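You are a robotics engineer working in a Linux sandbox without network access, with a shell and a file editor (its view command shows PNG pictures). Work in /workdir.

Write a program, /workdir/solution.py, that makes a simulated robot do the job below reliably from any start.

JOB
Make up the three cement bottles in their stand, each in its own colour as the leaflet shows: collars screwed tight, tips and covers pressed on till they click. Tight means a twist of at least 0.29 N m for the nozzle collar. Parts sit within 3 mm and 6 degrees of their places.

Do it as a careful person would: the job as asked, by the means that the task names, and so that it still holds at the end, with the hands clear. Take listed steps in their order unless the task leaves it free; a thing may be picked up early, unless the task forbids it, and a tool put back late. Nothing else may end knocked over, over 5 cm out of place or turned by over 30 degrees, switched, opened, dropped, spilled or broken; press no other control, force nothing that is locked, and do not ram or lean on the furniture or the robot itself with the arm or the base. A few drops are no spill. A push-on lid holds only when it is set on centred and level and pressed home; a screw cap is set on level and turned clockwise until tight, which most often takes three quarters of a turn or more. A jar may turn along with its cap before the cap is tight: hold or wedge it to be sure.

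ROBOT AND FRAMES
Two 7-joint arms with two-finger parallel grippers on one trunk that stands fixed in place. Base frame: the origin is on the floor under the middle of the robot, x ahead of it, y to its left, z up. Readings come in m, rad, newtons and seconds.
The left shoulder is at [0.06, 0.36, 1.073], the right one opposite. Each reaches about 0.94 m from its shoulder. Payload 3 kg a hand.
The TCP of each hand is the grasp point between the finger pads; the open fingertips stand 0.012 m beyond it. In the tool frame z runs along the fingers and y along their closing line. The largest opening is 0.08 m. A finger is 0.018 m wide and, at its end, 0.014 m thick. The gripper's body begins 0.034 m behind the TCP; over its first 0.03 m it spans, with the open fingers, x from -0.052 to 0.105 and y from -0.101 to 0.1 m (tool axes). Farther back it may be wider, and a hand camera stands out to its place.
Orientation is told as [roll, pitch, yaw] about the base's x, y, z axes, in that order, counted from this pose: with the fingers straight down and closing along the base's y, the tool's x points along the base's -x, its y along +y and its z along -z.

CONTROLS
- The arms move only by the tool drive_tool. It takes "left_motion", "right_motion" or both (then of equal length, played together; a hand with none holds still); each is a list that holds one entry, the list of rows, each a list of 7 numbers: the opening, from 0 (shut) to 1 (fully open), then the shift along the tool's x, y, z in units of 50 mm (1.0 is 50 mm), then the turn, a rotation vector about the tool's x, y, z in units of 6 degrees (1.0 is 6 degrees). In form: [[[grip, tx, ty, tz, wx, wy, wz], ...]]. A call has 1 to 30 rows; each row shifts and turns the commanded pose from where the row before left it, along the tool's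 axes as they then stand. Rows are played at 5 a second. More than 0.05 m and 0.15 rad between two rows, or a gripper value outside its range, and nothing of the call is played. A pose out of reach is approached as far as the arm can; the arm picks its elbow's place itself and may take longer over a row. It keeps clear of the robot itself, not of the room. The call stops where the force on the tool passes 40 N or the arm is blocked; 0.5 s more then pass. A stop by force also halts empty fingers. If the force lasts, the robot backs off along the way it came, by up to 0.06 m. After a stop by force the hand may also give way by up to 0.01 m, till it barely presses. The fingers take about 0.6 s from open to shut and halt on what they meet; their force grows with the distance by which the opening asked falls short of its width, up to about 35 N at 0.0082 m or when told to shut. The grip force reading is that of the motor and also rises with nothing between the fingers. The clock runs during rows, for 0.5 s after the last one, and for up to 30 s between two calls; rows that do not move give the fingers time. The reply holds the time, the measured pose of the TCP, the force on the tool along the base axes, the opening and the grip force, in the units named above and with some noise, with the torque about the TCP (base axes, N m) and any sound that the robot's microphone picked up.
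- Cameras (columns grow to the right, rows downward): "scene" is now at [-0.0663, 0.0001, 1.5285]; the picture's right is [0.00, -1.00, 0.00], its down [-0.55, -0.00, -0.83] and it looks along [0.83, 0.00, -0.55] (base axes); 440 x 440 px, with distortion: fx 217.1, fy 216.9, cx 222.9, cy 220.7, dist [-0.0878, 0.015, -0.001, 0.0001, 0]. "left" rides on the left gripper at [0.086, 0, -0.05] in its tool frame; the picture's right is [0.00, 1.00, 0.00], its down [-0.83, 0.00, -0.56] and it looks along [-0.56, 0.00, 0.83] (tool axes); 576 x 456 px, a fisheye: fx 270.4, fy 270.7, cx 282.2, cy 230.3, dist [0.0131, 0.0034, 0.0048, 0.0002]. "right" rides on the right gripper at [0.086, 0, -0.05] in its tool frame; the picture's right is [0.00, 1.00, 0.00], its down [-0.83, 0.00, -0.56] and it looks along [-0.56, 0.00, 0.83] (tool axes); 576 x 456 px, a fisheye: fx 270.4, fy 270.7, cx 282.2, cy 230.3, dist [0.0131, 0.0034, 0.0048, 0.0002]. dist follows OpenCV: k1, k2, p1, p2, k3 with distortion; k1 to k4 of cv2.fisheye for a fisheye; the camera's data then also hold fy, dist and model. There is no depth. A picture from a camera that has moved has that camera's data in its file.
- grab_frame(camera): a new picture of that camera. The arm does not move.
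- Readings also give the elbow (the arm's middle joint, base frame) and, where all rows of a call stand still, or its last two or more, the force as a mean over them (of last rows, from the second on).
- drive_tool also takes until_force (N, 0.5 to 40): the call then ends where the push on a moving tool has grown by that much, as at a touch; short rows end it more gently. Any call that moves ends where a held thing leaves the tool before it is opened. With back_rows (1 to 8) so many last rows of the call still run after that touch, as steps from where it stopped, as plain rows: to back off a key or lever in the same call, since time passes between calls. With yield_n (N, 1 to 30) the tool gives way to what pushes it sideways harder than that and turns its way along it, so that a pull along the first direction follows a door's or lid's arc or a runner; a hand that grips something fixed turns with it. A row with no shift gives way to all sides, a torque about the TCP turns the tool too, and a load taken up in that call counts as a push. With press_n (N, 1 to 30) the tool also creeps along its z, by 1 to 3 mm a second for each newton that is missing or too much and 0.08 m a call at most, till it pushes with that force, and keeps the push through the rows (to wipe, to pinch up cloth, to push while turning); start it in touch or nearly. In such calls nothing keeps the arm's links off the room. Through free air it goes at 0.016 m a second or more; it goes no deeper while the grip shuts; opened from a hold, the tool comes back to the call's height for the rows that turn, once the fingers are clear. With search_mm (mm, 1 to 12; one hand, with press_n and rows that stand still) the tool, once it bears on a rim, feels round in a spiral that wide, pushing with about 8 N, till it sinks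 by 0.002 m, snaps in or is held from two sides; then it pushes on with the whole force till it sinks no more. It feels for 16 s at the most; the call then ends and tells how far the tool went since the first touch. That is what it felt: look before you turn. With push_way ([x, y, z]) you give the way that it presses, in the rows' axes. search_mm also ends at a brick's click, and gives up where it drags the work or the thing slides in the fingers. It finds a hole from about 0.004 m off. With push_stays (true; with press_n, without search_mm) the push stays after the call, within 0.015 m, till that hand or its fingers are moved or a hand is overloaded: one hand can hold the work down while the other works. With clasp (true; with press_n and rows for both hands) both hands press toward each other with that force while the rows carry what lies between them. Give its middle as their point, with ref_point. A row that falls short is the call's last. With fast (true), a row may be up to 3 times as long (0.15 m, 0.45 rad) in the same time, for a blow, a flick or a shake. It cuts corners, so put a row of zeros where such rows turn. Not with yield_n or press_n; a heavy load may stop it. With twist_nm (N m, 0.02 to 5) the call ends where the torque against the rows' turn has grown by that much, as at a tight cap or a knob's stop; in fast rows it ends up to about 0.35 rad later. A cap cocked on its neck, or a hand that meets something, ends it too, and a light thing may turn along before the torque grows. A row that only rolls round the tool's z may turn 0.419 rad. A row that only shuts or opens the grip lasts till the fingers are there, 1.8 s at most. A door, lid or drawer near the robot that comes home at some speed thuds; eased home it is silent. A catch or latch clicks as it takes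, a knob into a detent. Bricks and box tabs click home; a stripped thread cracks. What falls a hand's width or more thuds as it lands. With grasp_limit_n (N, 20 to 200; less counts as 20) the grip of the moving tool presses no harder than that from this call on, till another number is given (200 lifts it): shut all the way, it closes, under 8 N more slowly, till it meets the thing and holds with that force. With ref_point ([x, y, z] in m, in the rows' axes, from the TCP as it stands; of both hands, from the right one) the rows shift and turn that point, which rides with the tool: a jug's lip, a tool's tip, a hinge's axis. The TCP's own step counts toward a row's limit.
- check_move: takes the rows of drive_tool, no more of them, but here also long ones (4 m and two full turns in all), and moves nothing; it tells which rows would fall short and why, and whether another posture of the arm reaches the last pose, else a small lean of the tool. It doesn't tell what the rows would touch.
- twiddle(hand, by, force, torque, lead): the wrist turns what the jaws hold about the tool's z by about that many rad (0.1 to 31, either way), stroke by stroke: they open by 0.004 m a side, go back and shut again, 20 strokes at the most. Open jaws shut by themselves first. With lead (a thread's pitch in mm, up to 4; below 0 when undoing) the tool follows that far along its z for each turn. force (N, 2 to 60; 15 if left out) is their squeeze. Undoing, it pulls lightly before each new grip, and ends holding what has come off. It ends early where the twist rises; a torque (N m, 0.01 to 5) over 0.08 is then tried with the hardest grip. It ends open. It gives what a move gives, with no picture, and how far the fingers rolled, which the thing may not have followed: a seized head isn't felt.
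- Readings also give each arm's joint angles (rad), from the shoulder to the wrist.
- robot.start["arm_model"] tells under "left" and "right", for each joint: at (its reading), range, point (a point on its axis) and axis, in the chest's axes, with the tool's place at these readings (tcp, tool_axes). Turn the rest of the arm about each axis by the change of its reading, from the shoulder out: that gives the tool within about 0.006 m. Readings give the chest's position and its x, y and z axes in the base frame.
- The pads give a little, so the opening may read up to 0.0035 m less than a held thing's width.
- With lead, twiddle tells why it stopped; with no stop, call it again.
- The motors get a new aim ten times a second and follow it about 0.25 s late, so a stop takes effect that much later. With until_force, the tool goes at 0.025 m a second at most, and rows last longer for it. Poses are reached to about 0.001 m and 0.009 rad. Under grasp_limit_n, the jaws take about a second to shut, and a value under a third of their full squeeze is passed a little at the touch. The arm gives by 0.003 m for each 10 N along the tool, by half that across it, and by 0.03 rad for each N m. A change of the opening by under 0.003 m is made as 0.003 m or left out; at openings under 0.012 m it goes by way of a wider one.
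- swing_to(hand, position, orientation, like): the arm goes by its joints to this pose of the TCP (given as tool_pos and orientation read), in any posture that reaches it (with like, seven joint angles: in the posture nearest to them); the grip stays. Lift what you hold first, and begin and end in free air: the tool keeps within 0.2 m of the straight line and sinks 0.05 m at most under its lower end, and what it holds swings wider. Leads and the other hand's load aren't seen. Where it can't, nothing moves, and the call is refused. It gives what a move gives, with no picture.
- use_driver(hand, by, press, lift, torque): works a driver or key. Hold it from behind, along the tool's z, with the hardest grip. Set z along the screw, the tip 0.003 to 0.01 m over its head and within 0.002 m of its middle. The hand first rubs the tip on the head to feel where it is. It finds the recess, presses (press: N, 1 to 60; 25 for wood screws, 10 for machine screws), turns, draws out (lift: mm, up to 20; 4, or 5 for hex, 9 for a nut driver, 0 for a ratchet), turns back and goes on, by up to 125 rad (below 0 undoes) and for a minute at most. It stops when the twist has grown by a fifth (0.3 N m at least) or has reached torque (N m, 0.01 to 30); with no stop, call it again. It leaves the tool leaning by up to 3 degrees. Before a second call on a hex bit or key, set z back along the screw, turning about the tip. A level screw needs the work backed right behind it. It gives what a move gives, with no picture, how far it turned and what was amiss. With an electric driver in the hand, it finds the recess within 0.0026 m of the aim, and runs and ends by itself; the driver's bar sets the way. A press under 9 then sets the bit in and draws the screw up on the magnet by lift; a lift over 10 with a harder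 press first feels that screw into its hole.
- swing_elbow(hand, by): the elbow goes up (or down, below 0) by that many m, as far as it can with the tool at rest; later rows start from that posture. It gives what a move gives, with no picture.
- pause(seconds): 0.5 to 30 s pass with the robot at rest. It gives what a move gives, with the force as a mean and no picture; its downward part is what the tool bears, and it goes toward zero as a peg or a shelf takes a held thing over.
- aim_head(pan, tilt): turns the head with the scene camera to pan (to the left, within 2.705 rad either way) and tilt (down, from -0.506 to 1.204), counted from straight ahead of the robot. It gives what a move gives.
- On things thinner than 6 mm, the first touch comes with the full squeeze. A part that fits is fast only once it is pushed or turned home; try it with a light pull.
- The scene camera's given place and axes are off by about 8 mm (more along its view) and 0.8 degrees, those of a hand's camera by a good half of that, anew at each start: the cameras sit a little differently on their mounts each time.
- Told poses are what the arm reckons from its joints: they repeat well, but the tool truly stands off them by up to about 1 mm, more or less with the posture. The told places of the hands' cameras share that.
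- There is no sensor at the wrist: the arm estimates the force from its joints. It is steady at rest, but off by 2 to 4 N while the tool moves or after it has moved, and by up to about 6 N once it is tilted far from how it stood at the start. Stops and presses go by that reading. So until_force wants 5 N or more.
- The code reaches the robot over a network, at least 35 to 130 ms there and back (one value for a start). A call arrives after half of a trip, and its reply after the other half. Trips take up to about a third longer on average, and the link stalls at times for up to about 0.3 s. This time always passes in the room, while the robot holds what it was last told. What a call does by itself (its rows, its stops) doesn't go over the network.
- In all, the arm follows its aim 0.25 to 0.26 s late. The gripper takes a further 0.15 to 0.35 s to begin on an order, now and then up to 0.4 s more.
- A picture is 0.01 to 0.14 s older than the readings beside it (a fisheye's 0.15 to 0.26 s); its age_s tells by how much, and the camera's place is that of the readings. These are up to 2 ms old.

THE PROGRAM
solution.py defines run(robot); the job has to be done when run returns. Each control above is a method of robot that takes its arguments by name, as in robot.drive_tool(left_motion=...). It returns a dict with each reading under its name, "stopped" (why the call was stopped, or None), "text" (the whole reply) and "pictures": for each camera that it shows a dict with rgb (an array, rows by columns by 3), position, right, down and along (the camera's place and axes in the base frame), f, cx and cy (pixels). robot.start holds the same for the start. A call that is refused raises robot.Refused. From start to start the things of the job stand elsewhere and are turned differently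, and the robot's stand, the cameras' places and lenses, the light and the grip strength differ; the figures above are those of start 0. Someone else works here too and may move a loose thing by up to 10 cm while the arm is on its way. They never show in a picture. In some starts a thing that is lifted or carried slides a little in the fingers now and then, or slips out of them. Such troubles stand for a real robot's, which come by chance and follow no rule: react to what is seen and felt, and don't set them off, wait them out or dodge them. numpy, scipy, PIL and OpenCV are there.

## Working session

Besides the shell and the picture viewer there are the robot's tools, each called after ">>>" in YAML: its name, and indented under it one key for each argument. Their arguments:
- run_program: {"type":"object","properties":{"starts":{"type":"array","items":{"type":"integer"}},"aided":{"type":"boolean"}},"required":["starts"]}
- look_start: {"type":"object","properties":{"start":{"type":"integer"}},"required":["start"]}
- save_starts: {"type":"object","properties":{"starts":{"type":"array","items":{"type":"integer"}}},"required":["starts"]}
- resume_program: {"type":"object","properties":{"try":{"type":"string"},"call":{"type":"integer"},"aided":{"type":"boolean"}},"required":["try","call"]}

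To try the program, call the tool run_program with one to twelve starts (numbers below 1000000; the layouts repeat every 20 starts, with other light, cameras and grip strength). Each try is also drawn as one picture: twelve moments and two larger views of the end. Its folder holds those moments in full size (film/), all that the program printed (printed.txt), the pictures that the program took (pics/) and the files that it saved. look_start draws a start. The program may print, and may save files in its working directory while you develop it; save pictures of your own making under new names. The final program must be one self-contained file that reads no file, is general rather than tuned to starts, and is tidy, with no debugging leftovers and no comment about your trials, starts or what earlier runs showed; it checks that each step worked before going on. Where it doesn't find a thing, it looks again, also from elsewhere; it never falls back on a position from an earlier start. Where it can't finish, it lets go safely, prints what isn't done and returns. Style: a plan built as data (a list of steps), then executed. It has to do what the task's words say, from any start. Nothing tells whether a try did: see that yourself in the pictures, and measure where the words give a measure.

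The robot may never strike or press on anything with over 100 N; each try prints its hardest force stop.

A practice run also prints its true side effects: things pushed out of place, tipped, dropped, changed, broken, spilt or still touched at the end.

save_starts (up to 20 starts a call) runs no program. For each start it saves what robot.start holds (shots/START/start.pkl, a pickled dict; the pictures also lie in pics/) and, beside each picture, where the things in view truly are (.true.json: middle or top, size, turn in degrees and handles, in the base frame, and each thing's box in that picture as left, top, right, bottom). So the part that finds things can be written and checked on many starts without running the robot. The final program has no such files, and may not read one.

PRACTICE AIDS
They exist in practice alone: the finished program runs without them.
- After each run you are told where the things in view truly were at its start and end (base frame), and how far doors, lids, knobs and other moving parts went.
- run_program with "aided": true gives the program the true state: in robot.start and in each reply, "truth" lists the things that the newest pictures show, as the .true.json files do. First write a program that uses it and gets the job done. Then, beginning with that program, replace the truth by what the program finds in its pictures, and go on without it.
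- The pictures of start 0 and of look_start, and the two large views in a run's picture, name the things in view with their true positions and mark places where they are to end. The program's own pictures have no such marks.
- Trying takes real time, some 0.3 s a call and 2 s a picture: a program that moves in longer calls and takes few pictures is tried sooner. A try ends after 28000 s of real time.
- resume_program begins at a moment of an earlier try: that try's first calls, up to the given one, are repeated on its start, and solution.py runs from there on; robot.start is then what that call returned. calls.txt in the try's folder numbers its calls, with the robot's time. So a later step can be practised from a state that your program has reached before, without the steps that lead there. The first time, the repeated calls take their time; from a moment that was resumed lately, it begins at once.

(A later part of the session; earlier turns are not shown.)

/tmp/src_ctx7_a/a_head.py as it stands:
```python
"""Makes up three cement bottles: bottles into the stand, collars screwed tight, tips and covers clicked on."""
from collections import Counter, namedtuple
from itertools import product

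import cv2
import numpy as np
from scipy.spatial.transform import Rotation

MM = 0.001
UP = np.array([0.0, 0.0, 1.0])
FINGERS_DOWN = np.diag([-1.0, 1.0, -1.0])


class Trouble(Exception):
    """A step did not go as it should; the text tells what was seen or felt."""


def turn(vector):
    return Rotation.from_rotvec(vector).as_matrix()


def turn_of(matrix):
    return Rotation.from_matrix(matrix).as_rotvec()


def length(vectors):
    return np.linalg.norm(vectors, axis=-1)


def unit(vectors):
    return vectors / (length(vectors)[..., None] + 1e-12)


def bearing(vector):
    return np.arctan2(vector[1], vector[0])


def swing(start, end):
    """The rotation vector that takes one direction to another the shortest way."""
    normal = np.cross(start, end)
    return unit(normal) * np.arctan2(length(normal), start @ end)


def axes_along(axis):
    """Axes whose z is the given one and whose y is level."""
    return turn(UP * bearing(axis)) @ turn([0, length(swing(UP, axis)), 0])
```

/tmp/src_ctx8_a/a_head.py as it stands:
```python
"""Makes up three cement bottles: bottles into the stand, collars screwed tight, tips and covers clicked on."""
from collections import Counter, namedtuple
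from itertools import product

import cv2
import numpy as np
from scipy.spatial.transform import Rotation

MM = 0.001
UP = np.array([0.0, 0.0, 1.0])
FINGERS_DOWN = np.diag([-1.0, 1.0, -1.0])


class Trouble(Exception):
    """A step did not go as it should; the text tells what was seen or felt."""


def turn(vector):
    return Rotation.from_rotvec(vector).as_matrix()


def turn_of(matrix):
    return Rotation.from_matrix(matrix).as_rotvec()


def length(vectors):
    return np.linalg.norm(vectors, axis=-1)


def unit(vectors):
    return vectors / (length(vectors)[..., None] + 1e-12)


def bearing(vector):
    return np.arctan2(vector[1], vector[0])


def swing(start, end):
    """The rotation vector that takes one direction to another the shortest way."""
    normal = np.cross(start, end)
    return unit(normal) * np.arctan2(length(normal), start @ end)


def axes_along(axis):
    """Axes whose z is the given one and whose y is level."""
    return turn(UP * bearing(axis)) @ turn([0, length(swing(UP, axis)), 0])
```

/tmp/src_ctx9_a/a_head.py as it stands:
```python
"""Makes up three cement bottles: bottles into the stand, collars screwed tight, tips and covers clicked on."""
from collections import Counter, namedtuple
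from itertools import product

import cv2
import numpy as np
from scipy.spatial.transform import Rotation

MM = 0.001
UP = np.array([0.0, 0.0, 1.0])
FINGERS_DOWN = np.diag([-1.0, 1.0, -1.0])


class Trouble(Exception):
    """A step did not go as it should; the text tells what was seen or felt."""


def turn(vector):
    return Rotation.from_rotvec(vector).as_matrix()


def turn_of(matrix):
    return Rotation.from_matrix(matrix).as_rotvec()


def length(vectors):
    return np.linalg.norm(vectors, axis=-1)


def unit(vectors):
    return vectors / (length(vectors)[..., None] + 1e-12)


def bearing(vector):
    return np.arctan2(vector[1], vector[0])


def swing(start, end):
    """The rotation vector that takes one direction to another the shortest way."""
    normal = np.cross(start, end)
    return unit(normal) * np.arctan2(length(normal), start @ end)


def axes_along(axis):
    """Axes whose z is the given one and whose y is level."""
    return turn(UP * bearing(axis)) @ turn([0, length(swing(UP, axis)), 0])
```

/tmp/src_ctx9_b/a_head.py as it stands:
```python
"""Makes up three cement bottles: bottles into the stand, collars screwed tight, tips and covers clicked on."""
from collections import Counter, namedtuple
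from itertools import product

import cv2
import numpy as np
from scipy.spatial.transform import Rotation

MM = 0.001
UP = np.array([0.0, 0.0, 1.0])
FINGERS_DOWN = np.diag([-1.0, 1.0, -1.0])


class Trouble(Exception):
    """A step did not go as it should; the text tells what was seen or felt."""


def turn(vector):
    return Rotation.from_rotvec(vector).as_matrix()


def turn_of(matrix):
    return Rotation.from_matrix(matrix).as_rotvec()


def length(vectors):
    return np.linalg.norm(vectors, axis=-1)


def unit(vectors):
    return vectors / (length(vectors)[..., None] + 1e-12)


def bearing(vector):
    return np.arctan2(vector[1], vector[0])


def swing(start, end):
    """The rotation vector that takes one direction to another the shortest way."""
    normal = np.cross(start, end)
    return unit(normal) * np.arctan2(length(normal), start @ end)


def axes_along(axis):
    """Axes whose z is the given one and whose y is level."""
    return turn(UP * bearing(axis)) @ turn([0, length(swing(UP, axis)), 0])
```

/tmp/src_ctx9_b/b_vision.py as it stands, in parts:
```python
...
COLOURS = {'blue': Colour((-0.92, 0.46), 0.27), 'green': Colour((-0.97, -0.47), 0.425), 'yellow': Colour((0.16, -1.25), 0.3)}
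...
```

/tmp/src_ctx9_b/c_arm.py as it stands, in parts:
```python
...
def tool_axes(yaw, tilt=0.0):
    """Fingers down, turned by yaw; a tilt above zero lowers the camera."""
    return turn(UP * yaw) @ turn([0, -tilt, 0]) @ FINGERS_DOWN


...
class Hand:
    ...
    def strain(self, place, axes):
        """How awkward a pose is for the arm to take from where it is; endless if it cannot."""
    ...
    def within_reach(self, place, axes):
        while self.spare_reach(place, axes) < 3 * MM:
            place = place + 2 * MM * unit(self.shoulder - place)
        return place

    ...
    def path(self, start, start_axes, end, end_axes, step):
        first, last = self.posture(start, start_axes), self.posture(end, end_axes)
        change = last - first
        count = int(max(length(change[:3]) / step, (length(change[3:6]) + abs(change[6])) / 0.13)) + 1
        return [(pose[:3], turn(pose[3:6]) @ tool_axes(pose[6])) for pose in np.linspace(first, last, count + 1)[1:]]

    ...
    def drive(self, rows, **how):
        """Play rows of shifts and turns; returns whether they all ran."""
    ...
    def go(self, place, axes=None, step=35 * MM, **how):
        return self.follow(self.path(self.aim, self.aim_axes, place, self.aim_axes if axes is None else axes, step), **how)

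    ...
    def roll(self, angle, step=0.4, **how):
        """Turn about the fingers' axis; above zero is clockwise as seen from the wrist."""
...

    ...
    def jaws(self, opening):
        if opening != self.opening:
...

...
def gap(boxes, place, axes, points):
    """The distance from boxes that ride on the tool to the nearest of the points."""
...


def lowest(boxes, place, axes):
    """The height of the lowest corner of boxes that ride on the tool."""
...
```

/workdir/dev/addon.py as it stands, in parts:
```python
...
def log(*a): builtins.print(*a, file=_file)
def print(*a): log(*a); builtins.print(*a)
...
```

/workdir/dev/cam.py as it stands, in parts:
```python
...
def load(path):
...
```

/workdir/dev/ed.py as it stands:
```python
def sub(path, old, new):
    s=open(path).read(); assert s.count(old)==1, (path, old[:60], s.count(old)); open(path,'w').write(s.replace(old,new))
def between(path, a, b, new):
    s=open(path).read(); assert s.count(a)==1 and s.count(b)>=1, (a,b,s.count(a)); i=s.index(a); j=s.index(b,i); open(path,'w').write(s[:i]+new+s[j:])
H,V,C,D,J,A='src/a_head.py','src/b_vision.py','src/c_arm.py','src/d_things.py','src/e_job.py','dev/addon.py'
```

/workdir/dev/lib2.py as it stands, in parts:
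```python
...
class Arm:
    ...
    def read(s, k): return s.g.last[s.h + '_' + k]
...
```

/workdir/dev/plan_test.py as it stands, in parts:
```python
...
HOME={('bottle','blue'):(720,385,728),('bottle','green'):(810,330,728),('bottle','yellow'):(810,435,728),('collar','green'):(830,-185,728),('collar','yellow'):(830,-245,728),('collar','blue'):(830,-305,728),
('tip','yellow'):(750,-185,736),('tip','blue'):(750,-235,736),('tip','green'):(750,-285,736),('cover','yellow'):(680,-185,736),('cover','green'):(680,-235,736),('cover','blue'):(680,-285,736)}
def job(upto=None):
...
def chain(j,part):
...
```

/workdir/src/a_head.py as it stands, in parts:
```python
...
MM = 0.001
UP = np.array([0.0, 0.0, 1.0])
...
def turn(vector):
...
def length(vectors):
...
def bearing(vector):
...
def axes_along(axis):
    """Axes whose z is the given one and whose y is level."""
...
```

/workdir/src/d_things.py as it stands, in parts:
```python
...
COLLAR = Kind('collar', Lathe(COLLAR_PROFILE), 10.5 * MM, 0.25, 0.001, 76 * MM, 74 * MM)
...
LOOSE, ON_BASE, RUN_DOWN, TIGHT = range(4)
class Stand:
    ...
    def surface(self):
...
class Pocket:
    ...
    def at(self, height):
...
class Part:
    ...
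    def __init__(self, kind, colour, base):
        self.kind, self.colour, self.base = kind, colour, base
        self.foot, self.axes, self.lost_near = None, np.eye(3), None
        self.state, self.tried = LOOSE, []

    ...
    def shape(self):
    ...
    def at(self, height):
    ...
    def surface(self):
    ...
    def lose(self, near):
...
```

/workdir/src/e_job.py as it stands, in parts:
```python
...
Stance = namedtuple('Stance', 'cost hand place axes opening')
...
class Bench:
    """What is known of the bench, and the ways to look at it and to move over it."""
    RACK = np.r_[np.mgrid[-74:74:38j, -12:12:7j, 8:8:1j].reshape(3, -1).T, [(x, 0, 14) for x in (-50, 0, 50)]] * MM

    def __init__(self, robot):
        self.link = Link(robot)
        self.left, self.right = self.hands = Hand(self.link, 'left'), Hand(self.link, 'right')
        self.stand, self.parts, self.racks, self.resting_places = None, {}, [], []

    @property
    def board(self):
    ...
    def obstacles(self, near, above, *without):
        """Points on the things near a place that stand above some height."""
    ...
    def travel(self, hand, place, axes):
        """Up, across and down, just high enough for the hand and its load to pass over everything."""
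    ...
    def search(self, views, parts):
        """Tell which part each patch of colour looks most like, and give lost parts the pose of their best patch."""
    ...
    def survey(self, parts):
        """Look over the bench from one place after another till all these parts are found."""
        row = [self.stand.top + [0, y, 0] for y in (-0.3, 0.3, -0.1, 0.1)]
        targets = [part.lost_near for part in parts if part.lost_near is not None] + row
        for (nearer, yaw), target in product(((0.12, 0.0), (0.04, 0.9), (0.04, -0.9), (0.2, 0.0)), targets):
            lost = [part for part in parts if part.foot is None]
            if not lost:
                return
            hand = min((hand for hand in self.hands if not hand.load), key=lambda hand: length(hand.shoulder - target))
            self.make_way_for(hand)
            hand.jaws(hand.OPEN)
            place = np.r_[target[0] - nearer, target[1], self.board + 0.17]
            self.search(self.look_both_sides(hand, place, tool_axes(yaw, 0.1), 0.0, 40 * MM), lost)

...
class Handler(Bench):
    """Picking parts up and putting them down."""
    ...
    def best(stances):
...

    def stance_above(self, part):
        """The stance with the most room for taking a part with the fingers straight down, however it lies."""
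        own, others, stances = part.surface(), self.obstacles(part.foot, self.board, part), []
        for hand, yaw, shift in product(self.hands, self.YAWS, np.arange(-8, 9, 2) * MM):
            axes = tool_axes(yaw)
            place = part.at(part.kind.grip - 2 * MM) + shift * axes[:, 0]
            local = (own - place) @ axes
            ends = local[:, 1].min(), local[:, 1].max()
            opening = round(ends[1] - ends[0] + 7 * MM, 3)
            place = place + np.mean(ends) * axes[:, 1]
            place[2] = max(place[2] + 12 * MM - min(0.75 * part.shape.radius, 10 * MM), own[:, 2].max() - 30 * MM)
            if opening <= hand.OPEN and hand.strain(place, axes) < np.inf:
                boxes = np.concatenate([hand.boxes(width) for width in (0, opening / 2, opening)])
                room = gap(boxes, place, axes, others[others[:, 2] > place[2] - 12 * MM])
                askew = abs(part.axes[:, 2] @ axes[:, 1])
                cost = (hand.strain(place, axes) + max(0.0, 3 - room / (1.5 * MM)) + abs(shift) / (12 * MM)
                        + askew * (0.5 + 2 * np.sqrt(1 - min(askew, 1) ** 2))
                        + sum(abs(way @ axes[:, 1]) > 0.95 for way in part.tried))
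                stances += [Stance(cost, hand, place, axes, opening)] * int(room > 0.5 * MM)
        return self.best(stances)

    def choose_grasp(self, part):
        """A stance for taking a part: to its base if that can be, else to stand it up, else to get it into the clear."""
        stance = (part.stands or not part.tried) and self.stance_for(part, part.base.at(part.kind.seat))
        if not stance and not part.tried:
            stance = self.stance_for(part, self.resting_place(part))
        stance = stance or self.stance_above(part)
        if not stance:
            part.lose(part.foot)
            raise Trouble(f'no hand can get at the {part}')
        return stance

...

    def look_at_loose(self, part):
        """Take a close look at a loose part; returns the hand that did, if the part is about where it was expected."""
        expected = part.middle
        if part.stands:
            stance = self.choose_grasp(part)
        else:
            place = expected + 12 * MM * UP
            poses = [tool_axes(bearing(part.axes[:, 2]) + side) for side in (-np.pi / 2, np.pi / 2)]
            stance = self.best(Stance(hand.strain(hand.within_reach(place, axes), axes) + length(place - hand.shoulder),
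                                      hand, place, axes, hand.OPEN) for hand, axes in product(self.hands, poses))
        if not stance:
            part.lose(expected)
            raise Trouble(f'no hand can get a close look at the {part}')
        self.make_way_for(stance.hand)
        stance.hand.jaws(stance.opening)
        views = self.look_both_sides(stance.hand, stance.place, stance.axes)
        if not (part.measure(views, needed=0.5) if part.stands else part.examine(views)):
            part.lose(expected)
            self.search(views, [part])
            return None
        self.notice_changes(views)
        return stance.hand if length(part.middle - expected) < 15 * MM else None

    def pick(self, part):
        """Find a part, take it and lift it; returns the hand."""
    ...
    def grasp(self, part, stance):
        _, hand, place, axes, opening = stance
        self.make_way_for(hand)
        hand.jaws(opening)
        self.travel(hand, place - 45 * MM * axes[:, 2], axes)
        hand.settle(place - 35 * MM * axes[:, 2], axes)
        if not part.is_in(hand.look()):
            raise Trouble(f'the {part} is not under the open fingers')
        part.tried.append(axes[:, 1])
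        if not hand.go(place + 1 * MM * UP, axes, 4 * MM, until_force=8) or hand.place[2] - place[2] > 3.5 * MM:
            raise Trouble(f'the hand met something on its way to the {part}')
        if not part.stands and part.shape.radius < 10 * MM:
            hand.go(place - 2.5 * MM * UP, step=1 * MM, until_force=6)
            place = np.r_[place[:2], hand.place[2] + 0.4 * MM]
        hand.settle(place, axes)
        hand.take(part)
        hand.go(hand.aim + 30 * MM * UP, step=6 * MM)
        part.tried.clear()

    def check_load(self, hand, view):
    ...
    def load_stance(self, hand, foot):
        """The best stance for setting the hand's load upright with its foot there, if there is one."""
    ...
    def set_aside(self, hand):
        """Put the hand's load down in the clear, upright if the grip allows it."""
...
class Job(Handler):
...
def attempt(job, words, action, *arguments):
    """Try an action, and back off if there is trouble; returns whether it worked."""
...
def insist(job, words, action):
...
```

```bash
cd /workdir && cat > /tmp/sl.py <<'E'
import glob,json,os,sys,numpy as np
for d in sys.argv[1:]:
    calls=[l.split() for l in open(f'runs/{d}/calls.txt') if l[0].isdigit()]
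    grabs=[(int(c[0]),float(c[1])) for c in calls if c[-1]=='grab_frame']
    fs=sorted((f for f in glob.glob(f'runs/{d}/pics/*.json') if not os.path.basename(f).startswith('000') and 'scene' not in f),key=lambda f:int(os.path.basename(f).split('_')[0]))
    P=[np.array(json.load(open(f))['position']) for f in fs]
    print(d,len(grabs),len(fs),[l.strip() for l in open(f'runs/{d}/printed.txt') if 'between' in l])
    for i in range(12,len(P)-1):
        if abs(P[i][2]-0.957)<0.006 and abs(P[i+1][2]-0.957)<0.006 and abs(abs(P[i][1]-P[i+1][1])-0.08)<0.004 and abs(P[i-1][2]-0.957)>0.006:
            print('   survey',os.path.basename(fs[i]),grabs[i],np.round((P[i]+P[i+1])/2+[0.2,0,0],3),'prev pic',grabs[i-1],np.round(P[i-1],3),[c[1] for c in calls if grabs[i-1][0]<int(c[0])<grabs[i][0]])
E
python3 /tmp/sl.py 047_start1166 047_start1267 047_start257 047_start459 047_start661 047_start863 039_start42
```

```text
047_start1166 603 603 ['stand the blue bottle in its pocket: the blue bottle is not between the fingers']
047_start1267 147 147 ['press the green tip on: the green tip is not between the fingers']
047_start257 145 145 ['press the yellow tip on: the yellow tip is not between the fingers']
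047_start459 145 145 ['stand the yellow bottle in its pocket: the yellow bottle is not between the fingers']
047_start661 145 145 ['press the blue cover on: the blue cover is not between the fingers']
047_start863 160 160 ['press the blue cover on: the blue cover is not between the fingers', 'press the green cover on: the green cover is not between the fingers']
039_start42 153 153 ['press the yellow tip on: the yellow tip is not between the fingers']
```

```bash
cd /workdir && sed -i 's/abs(P\[i\]\[2\]-0.957)<0.006 and abs(P\[i+1\]\[2\]-0.957)<0.006/0.93<P[i][2]<0.95 and abs(P[i+1][2]-P[i][2])<0.003/; s/ and abs(P\[i-1\]\[2\]-0.957)>0.006/ and abs(P[i-1][2]-P[i][2])>0.006/; s/range(12,/range(8,/' /tmp/sl.py && python3 /tmp/sl.py 047_start1166 047_start1267 047_start257 047_start459 047_start661 047_start863 039_start42 | awk '/^0/ {n=0} n++<4' | cut -c1-330
```

```text
047_start1166 603 603 ['stand the blue bottle in its pocket: the blue bottle is not between the fingers']
   survey 075_left.json (62, 78.4) [0.752 0.153 0.94 ] prev pic (48, 60.0) [0.634 0.383 0.861] ['62.5', '63.3', '65.3', '67.1', '68.2', '69.6', '70.8', '71.8', '73.4', '74.7', '75.7', '77.3', '78.3']
   survey 182_left.json (154, 184.6) [0.732 0.196 0.939] prev pic (150, 177.6) [0.662 0.157 0.87 ] ['181.4', '183.5', '184.6']
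   survey 282_left.json (245, 295.9) [0.732 0.196 0.94 ] prev pic (241, 289.3) [0.662 0.156 0.869] ['293.4', '294.8', '295.9']
047_start1267 147 147 ['press the green tip on: the green tip is not between the fingers']
   survey 1037_right.json (976, 1143.6) [ 0.74  -0.286  0.939] prev pic (959, 1121.6) [ 0.75  -0.397  0.797] ['1124.2', '1125.0', '1125.7', '1126.5', '1127.7', '1129.5', '1131.5', '1132.7', '1134.3', '1136.0', '1137.5', '1138.8', '1140.2', '1141.6', '1142.4', '1143.5']
047_start257 145 145 ['press the yellow tip on: the yellow tip is not between the fingers']
   survey 1072_right.json (1009, 1194.9) [ 0.739 -0.186  0.938] prev pic (990, 1172.1) [ 0.671 -0.106  0.796] ['1174.7', '1175.5', '1176.3', '1177.1', '1177.9', '1178.7', '1180.1', '1181.9', '1183.5', '1184.7', '1186.2', '1187.8', '1188.7', '1190.2', '1191.6', '1193.0', '1193.8', '1194.8']
047_start459 145 145 ['stand the yellow bottle in its pocket: the yellow bottle is not between the fingers']
   survey 210_left.json (180, 206.0) [0.786 0.302 0.938] prev pic (163, 184.3) [0.725 0.435 0.86 ] ['186.9', '187.7', '188.7', '189.5', '190.4', '191.2', '193.0', '194.8', '196.4', '198.3', '199.5', '201.1', '202.5', '204.0', '204.8', '205.9']
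047_start661 145 145 ['press the blue cover on: the blue cover is not between the fingers']
   survey 1113_right.json (1049, 1200.0) [ 0.669 -0.287  0.938] prev pic (1034, 1180.5) [ 0.68  -0.399  0.797] ['1183.0', '1183.8', '1185.0', '1186.7', '1188.3', '1189.7', '1191.3', '1192.7', '1194.0', '1195.4', '1196.8', '1198.2', '1198.9', '1200.0']
047_start863 160 160 ['press the blue cover on: the blue cover is not between the fingers', 'press the green cover on: the green cover is not between the fingers']
   survey 1172_right.json (1109, 1230.3) [ 0.687 -0.192  0.938] prev pic (1090, 1208.0) [ 0.679 -0.399  0.797] ['1210.5', '1211.2', '1212.0', '1212.7', '1213.5', '1214.2', '1215.4', '1217.2', '1219.1', '1220.3', '1221.3', '1222.9', '1224.4', '1225.8', '1227.1', '1228.4', '1229.2', '1230.3']
   survey 1236_left.json (1172, 1308.2) [0.632 0.043 0.939] prev pic (1136, 1260.0) [ 0.63  -0.263  0.827] ['1262.5', '1263.8', '1264.6', '1265.3', '1266.1', '1266.8', '1267.6', '1268.7', '1270.5', '1272.2', '1273.6', '1274.8', '1276.1', '1277.5', '1278.6', '1280.0', '1283.4', '1284.2', '1285.8', '1287.6', '1290.2', '1291.5', '1
   survey 1305_left.json (1240, 1395.7) [0.625 0.056 0.939] prev pic (1207, 1349.2) [0.579 0.156 0.778] ['1351.7', '1353.1', '1353.8', '1355.0', '1356.7', '1357.9', '1359.8', '1361.2', '1362.5', '1363.9', '1365.3', '1366.6', '1368.0', '1369.3', '1370.3', '1373.3', '1374.0', '1375.6', '1377.3', '1379.9', '1381.4', '1382.8', '1384
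039_start42 153 153 ['press the yellow tip on: the yellow tip is not between the fingers']
   survey 1056_right.json (993, 1239.2) [ 0.738 -0.184  0.939] prev pic (974, 1215.4) [ 0.67  -0.104  0.798] ['1218.0', '1218.9', '1219.8', '1220.6', '1221.5', '1222.3', '1223.6', '1225.5', '1227.5', '1228.8', '1230.4', '1231.9', '1233.4', '1234.8', '1236.3', '1237.1', '1238.0', '1239.1']
   survey 1105_left.json (1041, 1304.9) [0.638 0.049 0.939] prev pic (1016, 1266.8) [ 0.726 -0.217  0.826] ['1269.5', '1270.3', '1271.6', '1273.4', '1275.0', '1276.6', '1277.9', '1279.1', '1282.3', '1283.2', '1284.4', '1286.3', '1289.0', '1290.5', '1291.9', '1293.4', '1295.0', '1295.9', '1297.5', '1299.0', '1300.7', '1302.0', '1
   survey 1170_left.json (1105, 1392.5) [0.623 0.057 0.939] prev pic (1070, 1341.9) [0.541 0.12  0.78 ] ['1344.5', '1345.3', '1346.2', '1347.0', '1347.9', '1348.8', '1350.0', '1352.0', '1353.0', '1354.5', '1356.2', '1357.9', '1359.4', '1360.8', '1362.3', '1363.7', '1364.6', '1365.6', '1368.6', '1369.4', '1370.7', '1372.5', '1375
```

```bash
cd /workdir && cp -r src /tmp/src_ctx10_a && cat dev/plan_test.py | head -60 && cat dev/x_drop2.py
```

```text
exec(open('/workdir/dev/search_all.py').read().split("if __name__")[0])
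st=pickle.load(open('/workdir/shots/0/start.pkl','rb'))
class Rb: start=st
HOME={('bottle','blue'):(720,385,728),('bottle','green'):(810,330,728),('bottle','yellow'):(810,435,728),('collar','green'):(830,-185,728),('collar','yellow'):(830,-245,728),('collar','blue'):(830,-305,728),
('tip','yellow'):(750,-185,736),('tip','blue'):(750,-235,736),('tip','green'):(750,-285,736),('cover','yellow'):(680,-185,736),('cover','green'):(680,-235,736),('cover','blue'):(680,-285,736)}
def job(upto=None):
    j=Job(Rb); b=bench(); j.stand,j.parts=b.stand,b.parts
    for k,p in j.parts.items(): p.foot=np.array(HOME[k])*MM
    j.note_rack(TIP); j.note_rack(COVER)
    j.resting_places=[j.stand.top + j.stand.axes @ [-0.12, y, -StandShape.HEIGHT] for y in np.arange(-4, 6) * 0.03]
    for k in (BOTTLE,COLLAR,TIP,COVER):
        if k is upto: break
        for p in j.parts.values():
            if p.kind is k: p.foot=p.base.at(COLLAR_HOME if k is COLLAR else k.seat); p.state=ON_BASE
    return j
def desc(j,part,s):
    if not s: return 'NONE'
    p=s.hand.posture(s.place,s.axes)
    return f"{s.hand.side[0]} c {s.cost:.2f} yaw {np.degrees(p[6]):.0f} lean {np.degrees(length(p[3:6])):.0f} bend {s.hand.wrist_bend(s.place,s.axes):.2f} z {(s.place[2]-.728)/MM:.1f}"+(f" open {s.opening/MM:.0f} askew {abs(part.axes[:,2]@s.axes[:,1]):.2f}" if s.opening else '')
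def chain(j,part):
    out=[]
    for _ in range(4):
        try: s=j.choose_grasp(part)
        except Trouble as t: return out+['FAIL']
        out.append(desc(j,part,s)); h=s.hand
        j.link.reply=dict(j.link.reply); j.link.reply[h.side+'_tool_pos']=s.place; j.link.reply[h.side+'_orientation']=Rotation.from_matrix(s.axes@FINGERS_DOWN).as_euler('xyz')
        h.jaws=lambda o:None; h.take(part); j.link.reply[h.side+'_width']=np.ptp((h.load_foot+part.shape.surface@h.load_axes.T)[:,1])
        m=j.stance_at_mouth(h)
        if m: h.load=None; return out+['base '+desc(j,part,m._replace(opening=None))]
        spot=j.resting_place(part); u=j.load_stance(h,spot); m=u or j.lying_stance(h,spot)
        if not m: return out+['NOPLACE']
        ax=m.axes@h.load_axes[:,2]; out.append(('up ' if u else f'lay {np.degrees(bearing(ax)):.0f} ')+f'y {spot[1]/MM:.0f} '+desc(j,part,m._replace(opening=None))+(f' slant {np.degrees(length(swing(UP,ax))):.0f}' if u else ''))
        h.load=None
        if u: part.foot,part.axes=spot,np.eye(3)
        else: ax=unit(ax*[1,1,0]); part.foot,part.axes=spot-ax*part.shape.height/2+UP*part.shape.radius,axes_along(ax)
    return out+['LOOP']
if __name__=='__main__':
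    for k in HOME if len(sys.argv)>1 else ():
        j=job(globals()[k[0].upper()]); t=time.time(); print(k,' | '.join(chain(j,j.parts[k])),round(time.time()-t,1))
    for k in (('tip','blue'),('cover','blue'),('collar','blue'),('bottle','blue')):
      for d in (30,120,200):
        j=job(globals()[k[0].upper()]); p=j.parts[k]; ax=turn(UP*np.radians(d))[:,0]
        mid=np.array({'tip':(715,-230,728),'cover':(715,-230,728),'collar':(800,-280,728),'bottle':(720,380,728)}[k[0]])*MM+UP*p.shape.radius
        p.foot,p.axes=mid-ax*p.shape.height/2,axes_along(ax); t=time.time()
        print(k,d,' | '.join(chain(j,p)),round(time.time()-t,1))
import random
rnd = random.Random(int(abs(robot.start['left_tool_pos'][0]) * 1e6))
_c = rnd.choice(list(COLOURS))
PLAN[:] = [s for s in PLAN if s.part[1] == _c and not s.words.startswith('tighten')]
_dropped = set()
_grasp0 = Handler.grasp
def _grasp(self, part, stance):
    _grasp0(self, part, stance)
    hand = stance.hand
    if part.kind.name in ('tip', 'cover') and str(part) not in _dropped:
        _dropped.add(str(part))
        h = rnd.uniform(0.0, 0.06)
        hand.go(hand.aim + h * UP, step=20 * MM)
        load, hand.load, hand.opening = hand.load, None, 0.04
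        a = rnd.uniform(0, 6.28); v = [0.12 * np.cos(a), 0.12 * np.sin(a), -0.1, 0, 0, 0]
        hand.drive([v] * 4); hand.aim, hand.aim_axes = hand.place, hand.axes
        log(f"DROP {part} from {30 + h / MM:.0f}")
        hand.load = load
        hand.jaws(0.0)
Handler.grasp = _grasp
```

```bash
cd /workdir && python3 - <<'E'
exec(open('dev/ed.py').read())
sub(D,"self.state, self.tried = LOOSE, []","self.state, self.tried, self.misses = LOOSE, [], 0")
sub(J,'''    RACK = np.r_''','''    OUTLOOKS = [(0.12, 0.0), (-0.08, 0.0), (0.04, 0.9), (0.04, -0.9), (0.2, 0.0)]
    RACK = np.r_''')
sub(J,'''        """Look over the bench from one place after another till all these parts are found."""''',
'''        """Look over the bench till all these parts are found; after a false find, another outlook comes first."""''')
sub(J,'''        for (nearer, yaw), target in product(((0.12, 0.0), (0.04, 0.9), (0.04, -0.9), (0.2, 0.0)), targets):''',
'''        for (nearer, yaw), target in product(np.roll(self.OUTLOOKS, -parts[0].misses, 0), targets):''')
s=open(J).read()
a=s.index("    def stance_above(self, part):"); b=s.index("    def choose_grasp")
s=s[:a]+'''    def stance_above(self, part):
        """The stance with the most room for taking a part from above, however it lies."""
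        own, others, stances = part.surface(), self.obstacles(part.foot, self.board, part), []
        for hand, yaw, tilt, shift in product(self.hands, self.YAWS, (0, 0.3, -0.3, 0.55, -0.55), np.arange(-8, 9, 2) * MM):
            axes = tool_axes(yaw, tilt)
            place = part.at(part.kind.grip - 2 * MM) + shift * axes[:, 0]
            local = (own - place) @ axes
            ends = local[:, 1].min(), local[:, 1].max()
            opening = round(ends[1] - ends[0] + 7 * MM, 3)
            back = max(12 * MM - min(0.75 * part.shape.radius, 10 * MM), -local[:, 2].min() - 30 * MM)
            place = place + axes @ [0, np.mean(ends), -back]
            boxes = np.concatenate([hand.boxes(width) for width in (0, opening / 2, opening)])
            place[2] += max(0.0, own[:, 2].min() + 1 * MM - lowest(boxes, place, axes))
            if opening <= hand.OPEN and hand.strain(place, axes) < np.inf:
                near = others[others[:, 2] > lowest(boxes, place, axes)]
                room = min(gap(boxes, place + lift, axes, near) for lift in (0, 15 * MM * UP))
                askew = abs(part.axes[:, 2] @ axes[:, 1])
                cost = (hand.strain(place, axes) + max(0.0, 3 - room / (1.5 * MM)) + abs(shift) / (12 * MM) + 3 * abs(tilt)
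                        + askew * (0.5 + 2 * np.sqrt(1 - min(askew, 1) ** 2))
                        + sum(abs(way @ axes[:, 1]) > 0.95 for way in part.tried))
                stances += [Stance(cost, hand, place, axes, opening)] * int(room > 0.5 * MM)
        return self.best(stances)

'''+s[b:]
a=s.index("    def look_at_loose(self, part):"); b=s.index("        if not stance:\n            part.lose(expected)")
s=s[:a]+'''    def stance_for_looking(self, part):
        """Where to look at a part from; after every other miss from right above it, where nothing stands behind it."""
        hands, overhead, stances = self.hands, part.misses % 2, []
        if part.stands:
            grasp = self.choose_grasp(part)
            if not overhead:
                return grasp
            hands = [grasp.hand]
        for hand, side in product(hands, (-np.pi / 2, np.pi / 2)):
            axes = tool_axes(bearing(part.axes[:, 2]) + side)
            place = part.middle + 12 * MM * UP - overhead * 75 * MM * axes[:, 0]
            cost = hand.strain(hand.within_reach(place, axes), axes) + length(place - hand.shoulder)
            stances.append(Stance(cost, hand, place, axes, hand.OPEN))
        return self.best(stances)

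    def look_at_loose(self, part):
        """Take a close look at a loose part; returns the hand that did, if the part is about where it was expected."""
        expected, stance = part.middle, self.stance_for_looking(part)
'''+s[b:]
open(J,'w').write(s)
sub(J,'''            part.lose(expected)
            self.search(views, [part])
            return None''','''            part.misses += 1
            part.lose(expected)
            self.search(views, [part])
            return None''')
sub(J,"        part.tried.clear()\n","        part.tried, part.misses = [], 0\n")
E
cat > /tmp/pt2.py <<'E'
exec(open('/workdir/dev/plan_test.py').read().split("if __name__=='__main__':\n    for k in HOME")[0])
cases=[(('tip','green'),(729,67,772),0,0),(('collar','yellow'),(696,-17,738),121,168),(('tip','green'),(863,19,734),90,77),(('collar','blue'),(726,77,771),0,0),(('collar','yellow'),(698,-36,738),121,172),
 (('collar','blue'),(870,-280,738),121,30),(('collar','blue'),(870,-200,738),121,120),(('collar','blue'),(880,-250,743),0,0),(('cover','blue'),(712,20,734.3),90,90),(('cover','blue'),(755,17,762.3),90,0),(('cover','blue'),(755,17,762.3),90,60),(('tip','blue'),(800,0,733.8),90,90),(('tip','blue'),(810,40,733.8),90,0)]
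for k,mid,tilt,d in cases:
    j=job(globals()[k[0].upper()]); p=j.parts[k]; ax=turn(UP*np.radians(d))@turn([0,np.radians(tilt),0])[:,2]
    p.foot,p.axes=np.array(mid)*MM-ax*p.shape.height/2,axes_along(ax) if tilt else np.eye(3); t=time.time()
    print(k,mid,tilt,d,' | '.join(chain(j,p)),round(time.time()-t,1))
E
python3 /tmp/pt2.py; python3 dev/plan_test.py
```

```text
('tip', 'green') (729, 67, 772) 0 0 r c 2.49 yaw -15 lean 32 bend 0.36 z 50.5 open 18 askew 0.00 | base r c 0.08 yaw -15 lean 32 bend 0.45 z 124.9 14.1
('collar', 'yellow') (696, -17, 738) 121 168 l c 1.41 yaw 0 lean 17 bend 0.39 z 15.5 open 34 askew 0.18 | lay 150 y 55 l c 0.20 yaw -30 lean 0 bend 0.59 z 16.6 | r c 3.02 yaw -30 lean 28 bend 0.39 z 16.5 open 46 askew 0.00 | up y 55 r c 0.23 yaw 120 lean 53 bend 0.67 z 16.0 slant 9 | r c 0.76 yaw 0 lean 14 bend 0.39 z 15.1 open 46 askew 0.00 | base r c 0.61 yaw 0 lean 14 bend 0.62 z 97.1 36.6
('tip', 'green') (863, 19, 734) 90 77 FAIL 3.8
('collar', 'blue') (726, 77, 771) 0 0 l c 0.87 yaw -0 lean 0 bend 0.77 z 41.3 open 32 askew 0.00 | base l c 0.63 yaw -15 lean 0 bend 0.86 z 95.0 8.6
('collar', 'yellow') (698, -36, 738) 121 172 l c 1.26 yaw -0 lean 17 bend 0.43 z 15.5 open 34 askew 0.12 | lay 150 y 55 l c 0.20 yaw -30 lean 0 bend 0.59 z 16.6 | r c 3.02 yaw -30 lean 28 bend 0.39 z 16.5 open 46 askew 0.00 | up y 55 r c 0.23 yaw 120 lean 53 bend 0.67 z 16.0 slant 9 | r c 0.76 yaw 0 lean 14 bend 0.39 z 15.1 open 46 askew 0.00 | base r c 0.61 yaw 0 lean 14 bend 0.62 z 97.1 38.8
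('collar', 'blue') (870, -280, 738) 121 30 r c 1.63 yaw 30 lean 17 bend 0.62 z 17.7 open 32 askew 0.00 | lay 135 y 55 r c 0.74 yaw 135 lean 0 bend 0.73 z 20.5 | r c 3.05 yaw -45 lean 28 bend 0.57 z 16.5 open 46 askew 0.00 | up y 55 r c 0.24 yaw 120 lean 53 bend 0.67 z 16.0 slant 9 | l c 0.79 yaw 45 lean 14 bend 0.46 z 15.1 open 46 askew 0.00 | base l c 0.62 yaw 0 lean 14 bend 0.49 z 97.1 7.8
('collar', 'blue') (870, -200, 738) 121 120 r c 2.30 yaw -30 lean 17 bend 0.78 z 15.5 open 35 askew 0.43 | lay -150 y 55 r c 0.22 yaw 30 lean 0 bend 0.74 z 16.7 | l c 3.23 yaw 30 lean 28 bend 0.18 z 16.5 open 46 askew 0.00 | up y 55 l c 0.24 yaw -120 lean 53 bend 0.48 z 16.0 slant 9 | l c 0.79 yaw 45 lean 14 bend 0.46 z 15.1 open 46 askew 0.00 | base l c 0.62 yaw 0 lean 14 bend 0.49 z 97.1 7.4
('collar', 'blue') (880, -250, 743) 0 0 r c 1.46 yaw 30 lean 14 bend 0.77 z 15.3 open 46 askew 0.00 | base r c 1.06 yaw 30 lean 14 bend 0.95 z 97.1 0.5
('cover', 'blue') (712, 20, 734.3) 90 90 r c 1.80 yaw 0 lean 17 bend 0.41 z 15.1 open 35 askew 1.00 | lay 150 y 55 r c 0.25 yaw 60 lean 0 bend 0.72 z 17.2 | r c 3.32 yaw -30 lean 28 bend 0.39 z 16.1 open 33 askew 0.00 | up y 55 r c 0.23 yaw 120 lean 53 bend 0.67 z 16.0 slant 9 | r c 1.04 yaw -30 lean 23 bend 0.45 z 16.2 open 33 askew 0.00 | base r c 0.48 yaw 15 lean 23 bend 0.68 z 145.2 35.8
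('cover', 'blue') (755, 17, 762.3) 90 0 FAIL 9.5
('cover', 'blue') (755, 17, 762.3) 90 60 FAIL 9.4
('tip', 'blue') (800, 0, 733.8) 90 90 FAIL 14.6
('tip', 'blue') (810, 40, 733.8) 90 0 FAIL 9.7
('tip', 'blue') 30 r c 0.98 yaw 15 lean 0 bend 0.60 z 13.5 open 21 askew 0.26 | lay 120 y 55 r c 1.24 yaw 120 lean 0 bend 0.72 z 14.5 | r c 3.37 yaw -60 lean 28 bend 0.75 z 16.1 open 32 askew 0.00 | up y 55 r c 0.24 yaw 120 lean 53 bend 0.68 z 16.0 slant 9 | r c 1.12 yaw -30 lean 23 bend 0.45 z 15.8 open 32 askew 0.00 | base r c 0.70 yaw 45 lean 23 bend 0.62 z 117.8 15.5
('tip', 'blue') 120 r c 1.16 yaw 15 lean 0 bend 0.61 z 13.5 open 40 askew 0.97 | lay 150 y 55 r c 0.21 yaw 45 lean 0 bend 0.72 z 14.5 | r c 3.32 yaw -30 lean 28 bend 0.39 z 16.1 open 32 askew 0.00 | up y 55 r c 0.23 yaw 120 lean 53 bend 0.68 z 16.0 slant 9 | r c 1.09 yaw -30 lean 23 bend 0.45 z 15.8 open 32 askew 0.00 | base r c 0.70 yaw 45 lean 23 bend 0.62 z 117.8 15.6
('tip', 'blue') 200 r c 0.56 yaw 15 lean 0 bend 0.62 z 13.5 open 19 askew 0.09 | lay -150 y 55 r c 0.19 yaw 30 lean 0 bend 0.73 z 14.5 | l c 3.53 yaw 30 lean 28 bend 0.18 z 16.1 open 32 askew 0.00 | up y 55 l c 0.24 yaw -120 lean 53 bend 0.49 z 16.0 slant 9 | r c 1.10 yaw -30 lean 23 bend 0.45 z 15.8 open 32 askew 0.00 | base r c 0.70 yaw 45 lean 23 bend 0.62 z 117.8 17.2
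('cover', 'blue') 30 r c 0.70 yaw 15 lean 0 bend 0.60 z 13.6 open 25 askew 0.26 | lay 120 y 55 r c 1.37 yaw 120 lean 0 bend 0.72 z 14.6 | r c 3.37 yaw -60 lean 28 bend 0.76 z 16.1 open 33 askew 0.00 | up y 55 r c 0.24 yaw 120 lean 53 bend 0.67 z 16.0 slant 9 | r c 1.07 yaw -30 lean 23 bend 0.45 z 16.2 open 33 askew 0.00 | base r c 0.48 yaw 15 lean 23 bend 0.68 z 145.2 14.9
('cover', 'blue') 120 r c 1.00 yaw 15 lean 0 bend 0.61 z 13.6 open 36 askew 0.97 | lay 150 y 55 r c 0.21 yaw 45 lean 0 bend 0.72 z 14.6 | r c 3.32 yaw -30 lean 28 bend 0.39 z 16.1 open 33 askew 0.00 | up y 55 r c 0.23 yaw 120 lean 53 bend 0.67 z 16.0 slant 9 | r c 1.04 yaw -30 lean 23 bend 0.45 z 16.2 open 33 askew 0.00 | base r c 0.48 yaw 15 lean 23 bend 0.68 z 145.2 14.9
('cover', 'blue') 200 r c 0.23 yaw 15 lean 0 bend 0.62 z 13.6 open 21 askew 0.09 | lay -150 y 55 r c 0.19 yaw 30 lean 0 bend 0.73 z 14.6 | l c 3.53 yaw 30 lean 28 bend 0.18 z 16.1 open 33 askew 0.00 | up y 55 l c 0.24 yaw -120 lean 53 bend 0.49 z 16.0 slant 9 | r c 1.05 yaw -30 lean 23 bend 0.45 z 16.2 open 33 askew 0.00 | base r c 0.48 yaw 15 lean 23 bend 0.68 z 145.2 17.9
('collar', 'blue') 30 r c 0.06 yaw 30 lean 0 bend 0.81 z 15.3 open 32 askew 0.00 | lay 120 y 55 r c 1.84 yaw 120 lean 0 bend 0.72 z 16.3 | r c 3.08 yaw -60 lean 28 bend 0.76 z 16.5 open 46 askew 0.00 | up y 55 r c 0.24 yaw 120 lean 53 bend 0.67 z 16.0 slant 9 | l c 0.79 yaw 45 lean 14 bend 0.46 z 15.1 open 46 askew 0.00 | base l c 0.62 yaw 0 lean 14 bend 0.49 z 97.1 13.6
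('collar', 'blue') 120 r c 0.15 yaw -60 lean 0 bend 0.84 z 15.3 open 32 askew 0.00 | lay -150 y 55 r c 0.23 yaw 30 lean 0 bend 0.74 z 16.3 | l c 3.23 yaw 30 lean 28 bend 0.18 z 16.5 open 46 askew 0.00 | up y 55 l c 0.24 yaw -120 lean 53 bend 0.48 z 16.0 slant 9 | l c 0.79 yaw 45 lean 14 bend 0.46 z 15.1 open 46 askew 0.00 | base l c 0.62 yaw 0 lean 14 bend 0.49 z 97.1 12.2
('collar', 'blue') 200 r c 0.24 yaw 15 lean 0 bend 0.86 z 15.3 open 33 askew 0.09 | lay -150 y 55 r c 0.19 yaw 30 lean 0 bend 0.74 z 16.3 | l c 3.23 yaw 30 lean 28 bend 0.18 z 16.5 open 46 askew 0.00 | up y 55 l c 0.24 yaw -120 lean 53 bend 0.48 z 16.0 slant 9 | l c 0.79 yaw 45 lean 14 bend 0.46 z 15.1 open 46 askew 0.00 | base l c 0.62 yaw 0 lean 14 bend 0.49 z 97.1 10.6
('bottle', 'blue') 30 l c 0.06 yaw 30 lean 0 bend 0.61 z 23.0 open 49 askew 0.00 | lay -150 y 55 l c 0.48 yaw -150 lean 0 bend 0.58 z 24.0 | l c 2.40 yaw 26 lean 32 bend 0.49 z 27.2 open 62 askew 0.00 | up y 55 l c 0.14 yaw 30 lean 53 bend 0.96 z 45.3 slant 9 | l c 0.27 yaw -30 lean 0 bend 0.61 z 47.0 open 62 askew 0.00 | base l c 0.01 yaw -15 lean 0 bend 0.86 z 75.0 6.0
('bottle', 'blue') 120 l c 1.19 yaw -30 lean 0 bend 0.59 z 23.0 open 69 askew 0.50 | lay 150 y 55 l c 0.18 yaw -30 lean 0 bend 0.59 z 24.0 | r c 2.47 yaw -26 lean 32 bend 0.71 z 27.2 open 62 askew 0.00 | up y 55 r c 0.19 yaw -45 lean 53 bend 0.72 z 45.3 slant 9 | l c 0.22 yaw -30 lean 0 bend 0.61 z 47.0 open 62 askew 0.00 | base l c 0.01 yaw -15 lean 0 bend 0.86 z 75.0 5.8
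('bottle', 'blue') 200 l c 0.25 yaw 15 lean 0 bend 0.60 z 23.0 open 52 askew 0.09 | lay 150 y 55 l c 0.20 yaw -30 lean 0 bend 0.58 z 24.0 | r c 2.47 yaw -26 lean 32 bend 0.71 z 27.2 open 62 askew 0.00 | up y 55 r c 0.19 yaw -45 lean 53 bend 0.72 z 45.3 slant 9 | l c 0.25 yaw -30 lean 0 bend 0.61 z 47.0 open 62 askew 0.00 | base l c 0.01 yaw -15 lean 0 bend 0.86 z 75.0 5.5
```

```bash
cd /workdir && cat > dev/x_drop7.py <<'E'
exec(open('/dev/null').read()) if 0 else None
import random
rnd = random.Random(int(abs(robot.start['left_tool_pos'][0]) * 1e6))
_cols = list(COLOURS); rnd.shuffle(_cols)
_which = {c + ' collar' for c in _cols[:2]} | {_cols[0] + ' tip', _cols[1] + ' cover', _cols[2] + rnd.choice([' tip', ' cover'])}
_dropped = set()
_grasp0 = Handler.grasp
def _grasp(self, part, stance):
    _grasp0(self, part, stance)
    hand = stance.hand
    if str(part) in _which and str(part) not in _dropped:
        _dropped.add(str(part))
        for _ in range(50):
            off = np.array([rnd.uniform(-45, 10), rnd.uniform(-70, 20), rnd.uniform(10, 35)]) * MM
            st = self.load_stance(hand, Pocket(self.stand, part.colour).at(76 * MM if part.kind is COLLAR else 104 * MM) + off)
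            if st and self.room(hand, st.place, st.axes) > 11 * MM: break
        else: return
        self.travel(hand, st.place, st.axes)
        load, hand.load, hand.opening = hand.load, None, 2 * part.shape.radius + 0.012
        a = rnd.uniform(0, 6.28); v = [0.03 * np.cos(a), 0.03 * np.sin(a), -0.06, 0, 0, 0]
        hand.drive([v] * 6); hand.aim, hand.aim_axes = hand.place, hand.axes
        hand.go(hand.aim + 40 * MM * UP)
        log(f"DROP {part} at {off / MM}")
        hand.load = load
        hand.jaws(0.0)
Handler.grasp = _grasp
def _fetch(job, part):
    hand = next((h for h in job.hands if h.load is part), None) or job.pick(part)
    job.set_aside(hand); job.survey([part])
def _run0(robot):
    job = Job(robot)
    insist(job, 'find', Job.find_things)
    for c in COLOURS: any(attempt(job, 'seat ' + c, Job.seat_bottle, c) for _ in range(2))
    for c in COLOURS:
        ok = any(attempt(job, 'collar ' + c, Job.set_collar, c) for _ in range(3))
        if not ok: insist(job, 'clear', Job.clear_hands)
        log('RESULT', c, 'collar', ok)
    for p in list(job.parts.values()):
        if str(p) in _which and p.kind is not COLLAR:
            ok = any(attempt(job, f'fetch {p}', _fetch, p) for _ in range(3))
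            if not ok: insist(job, 'clear', Job.clear_hands)
            log('RESULT', p, ok)
def print(*a): log(*a)
E
sed -i 1d dev/x_drop7.py; EXTRA=dev/x_drop7.py ./build.sh dev ""
```

```text
1581 solution.py
```

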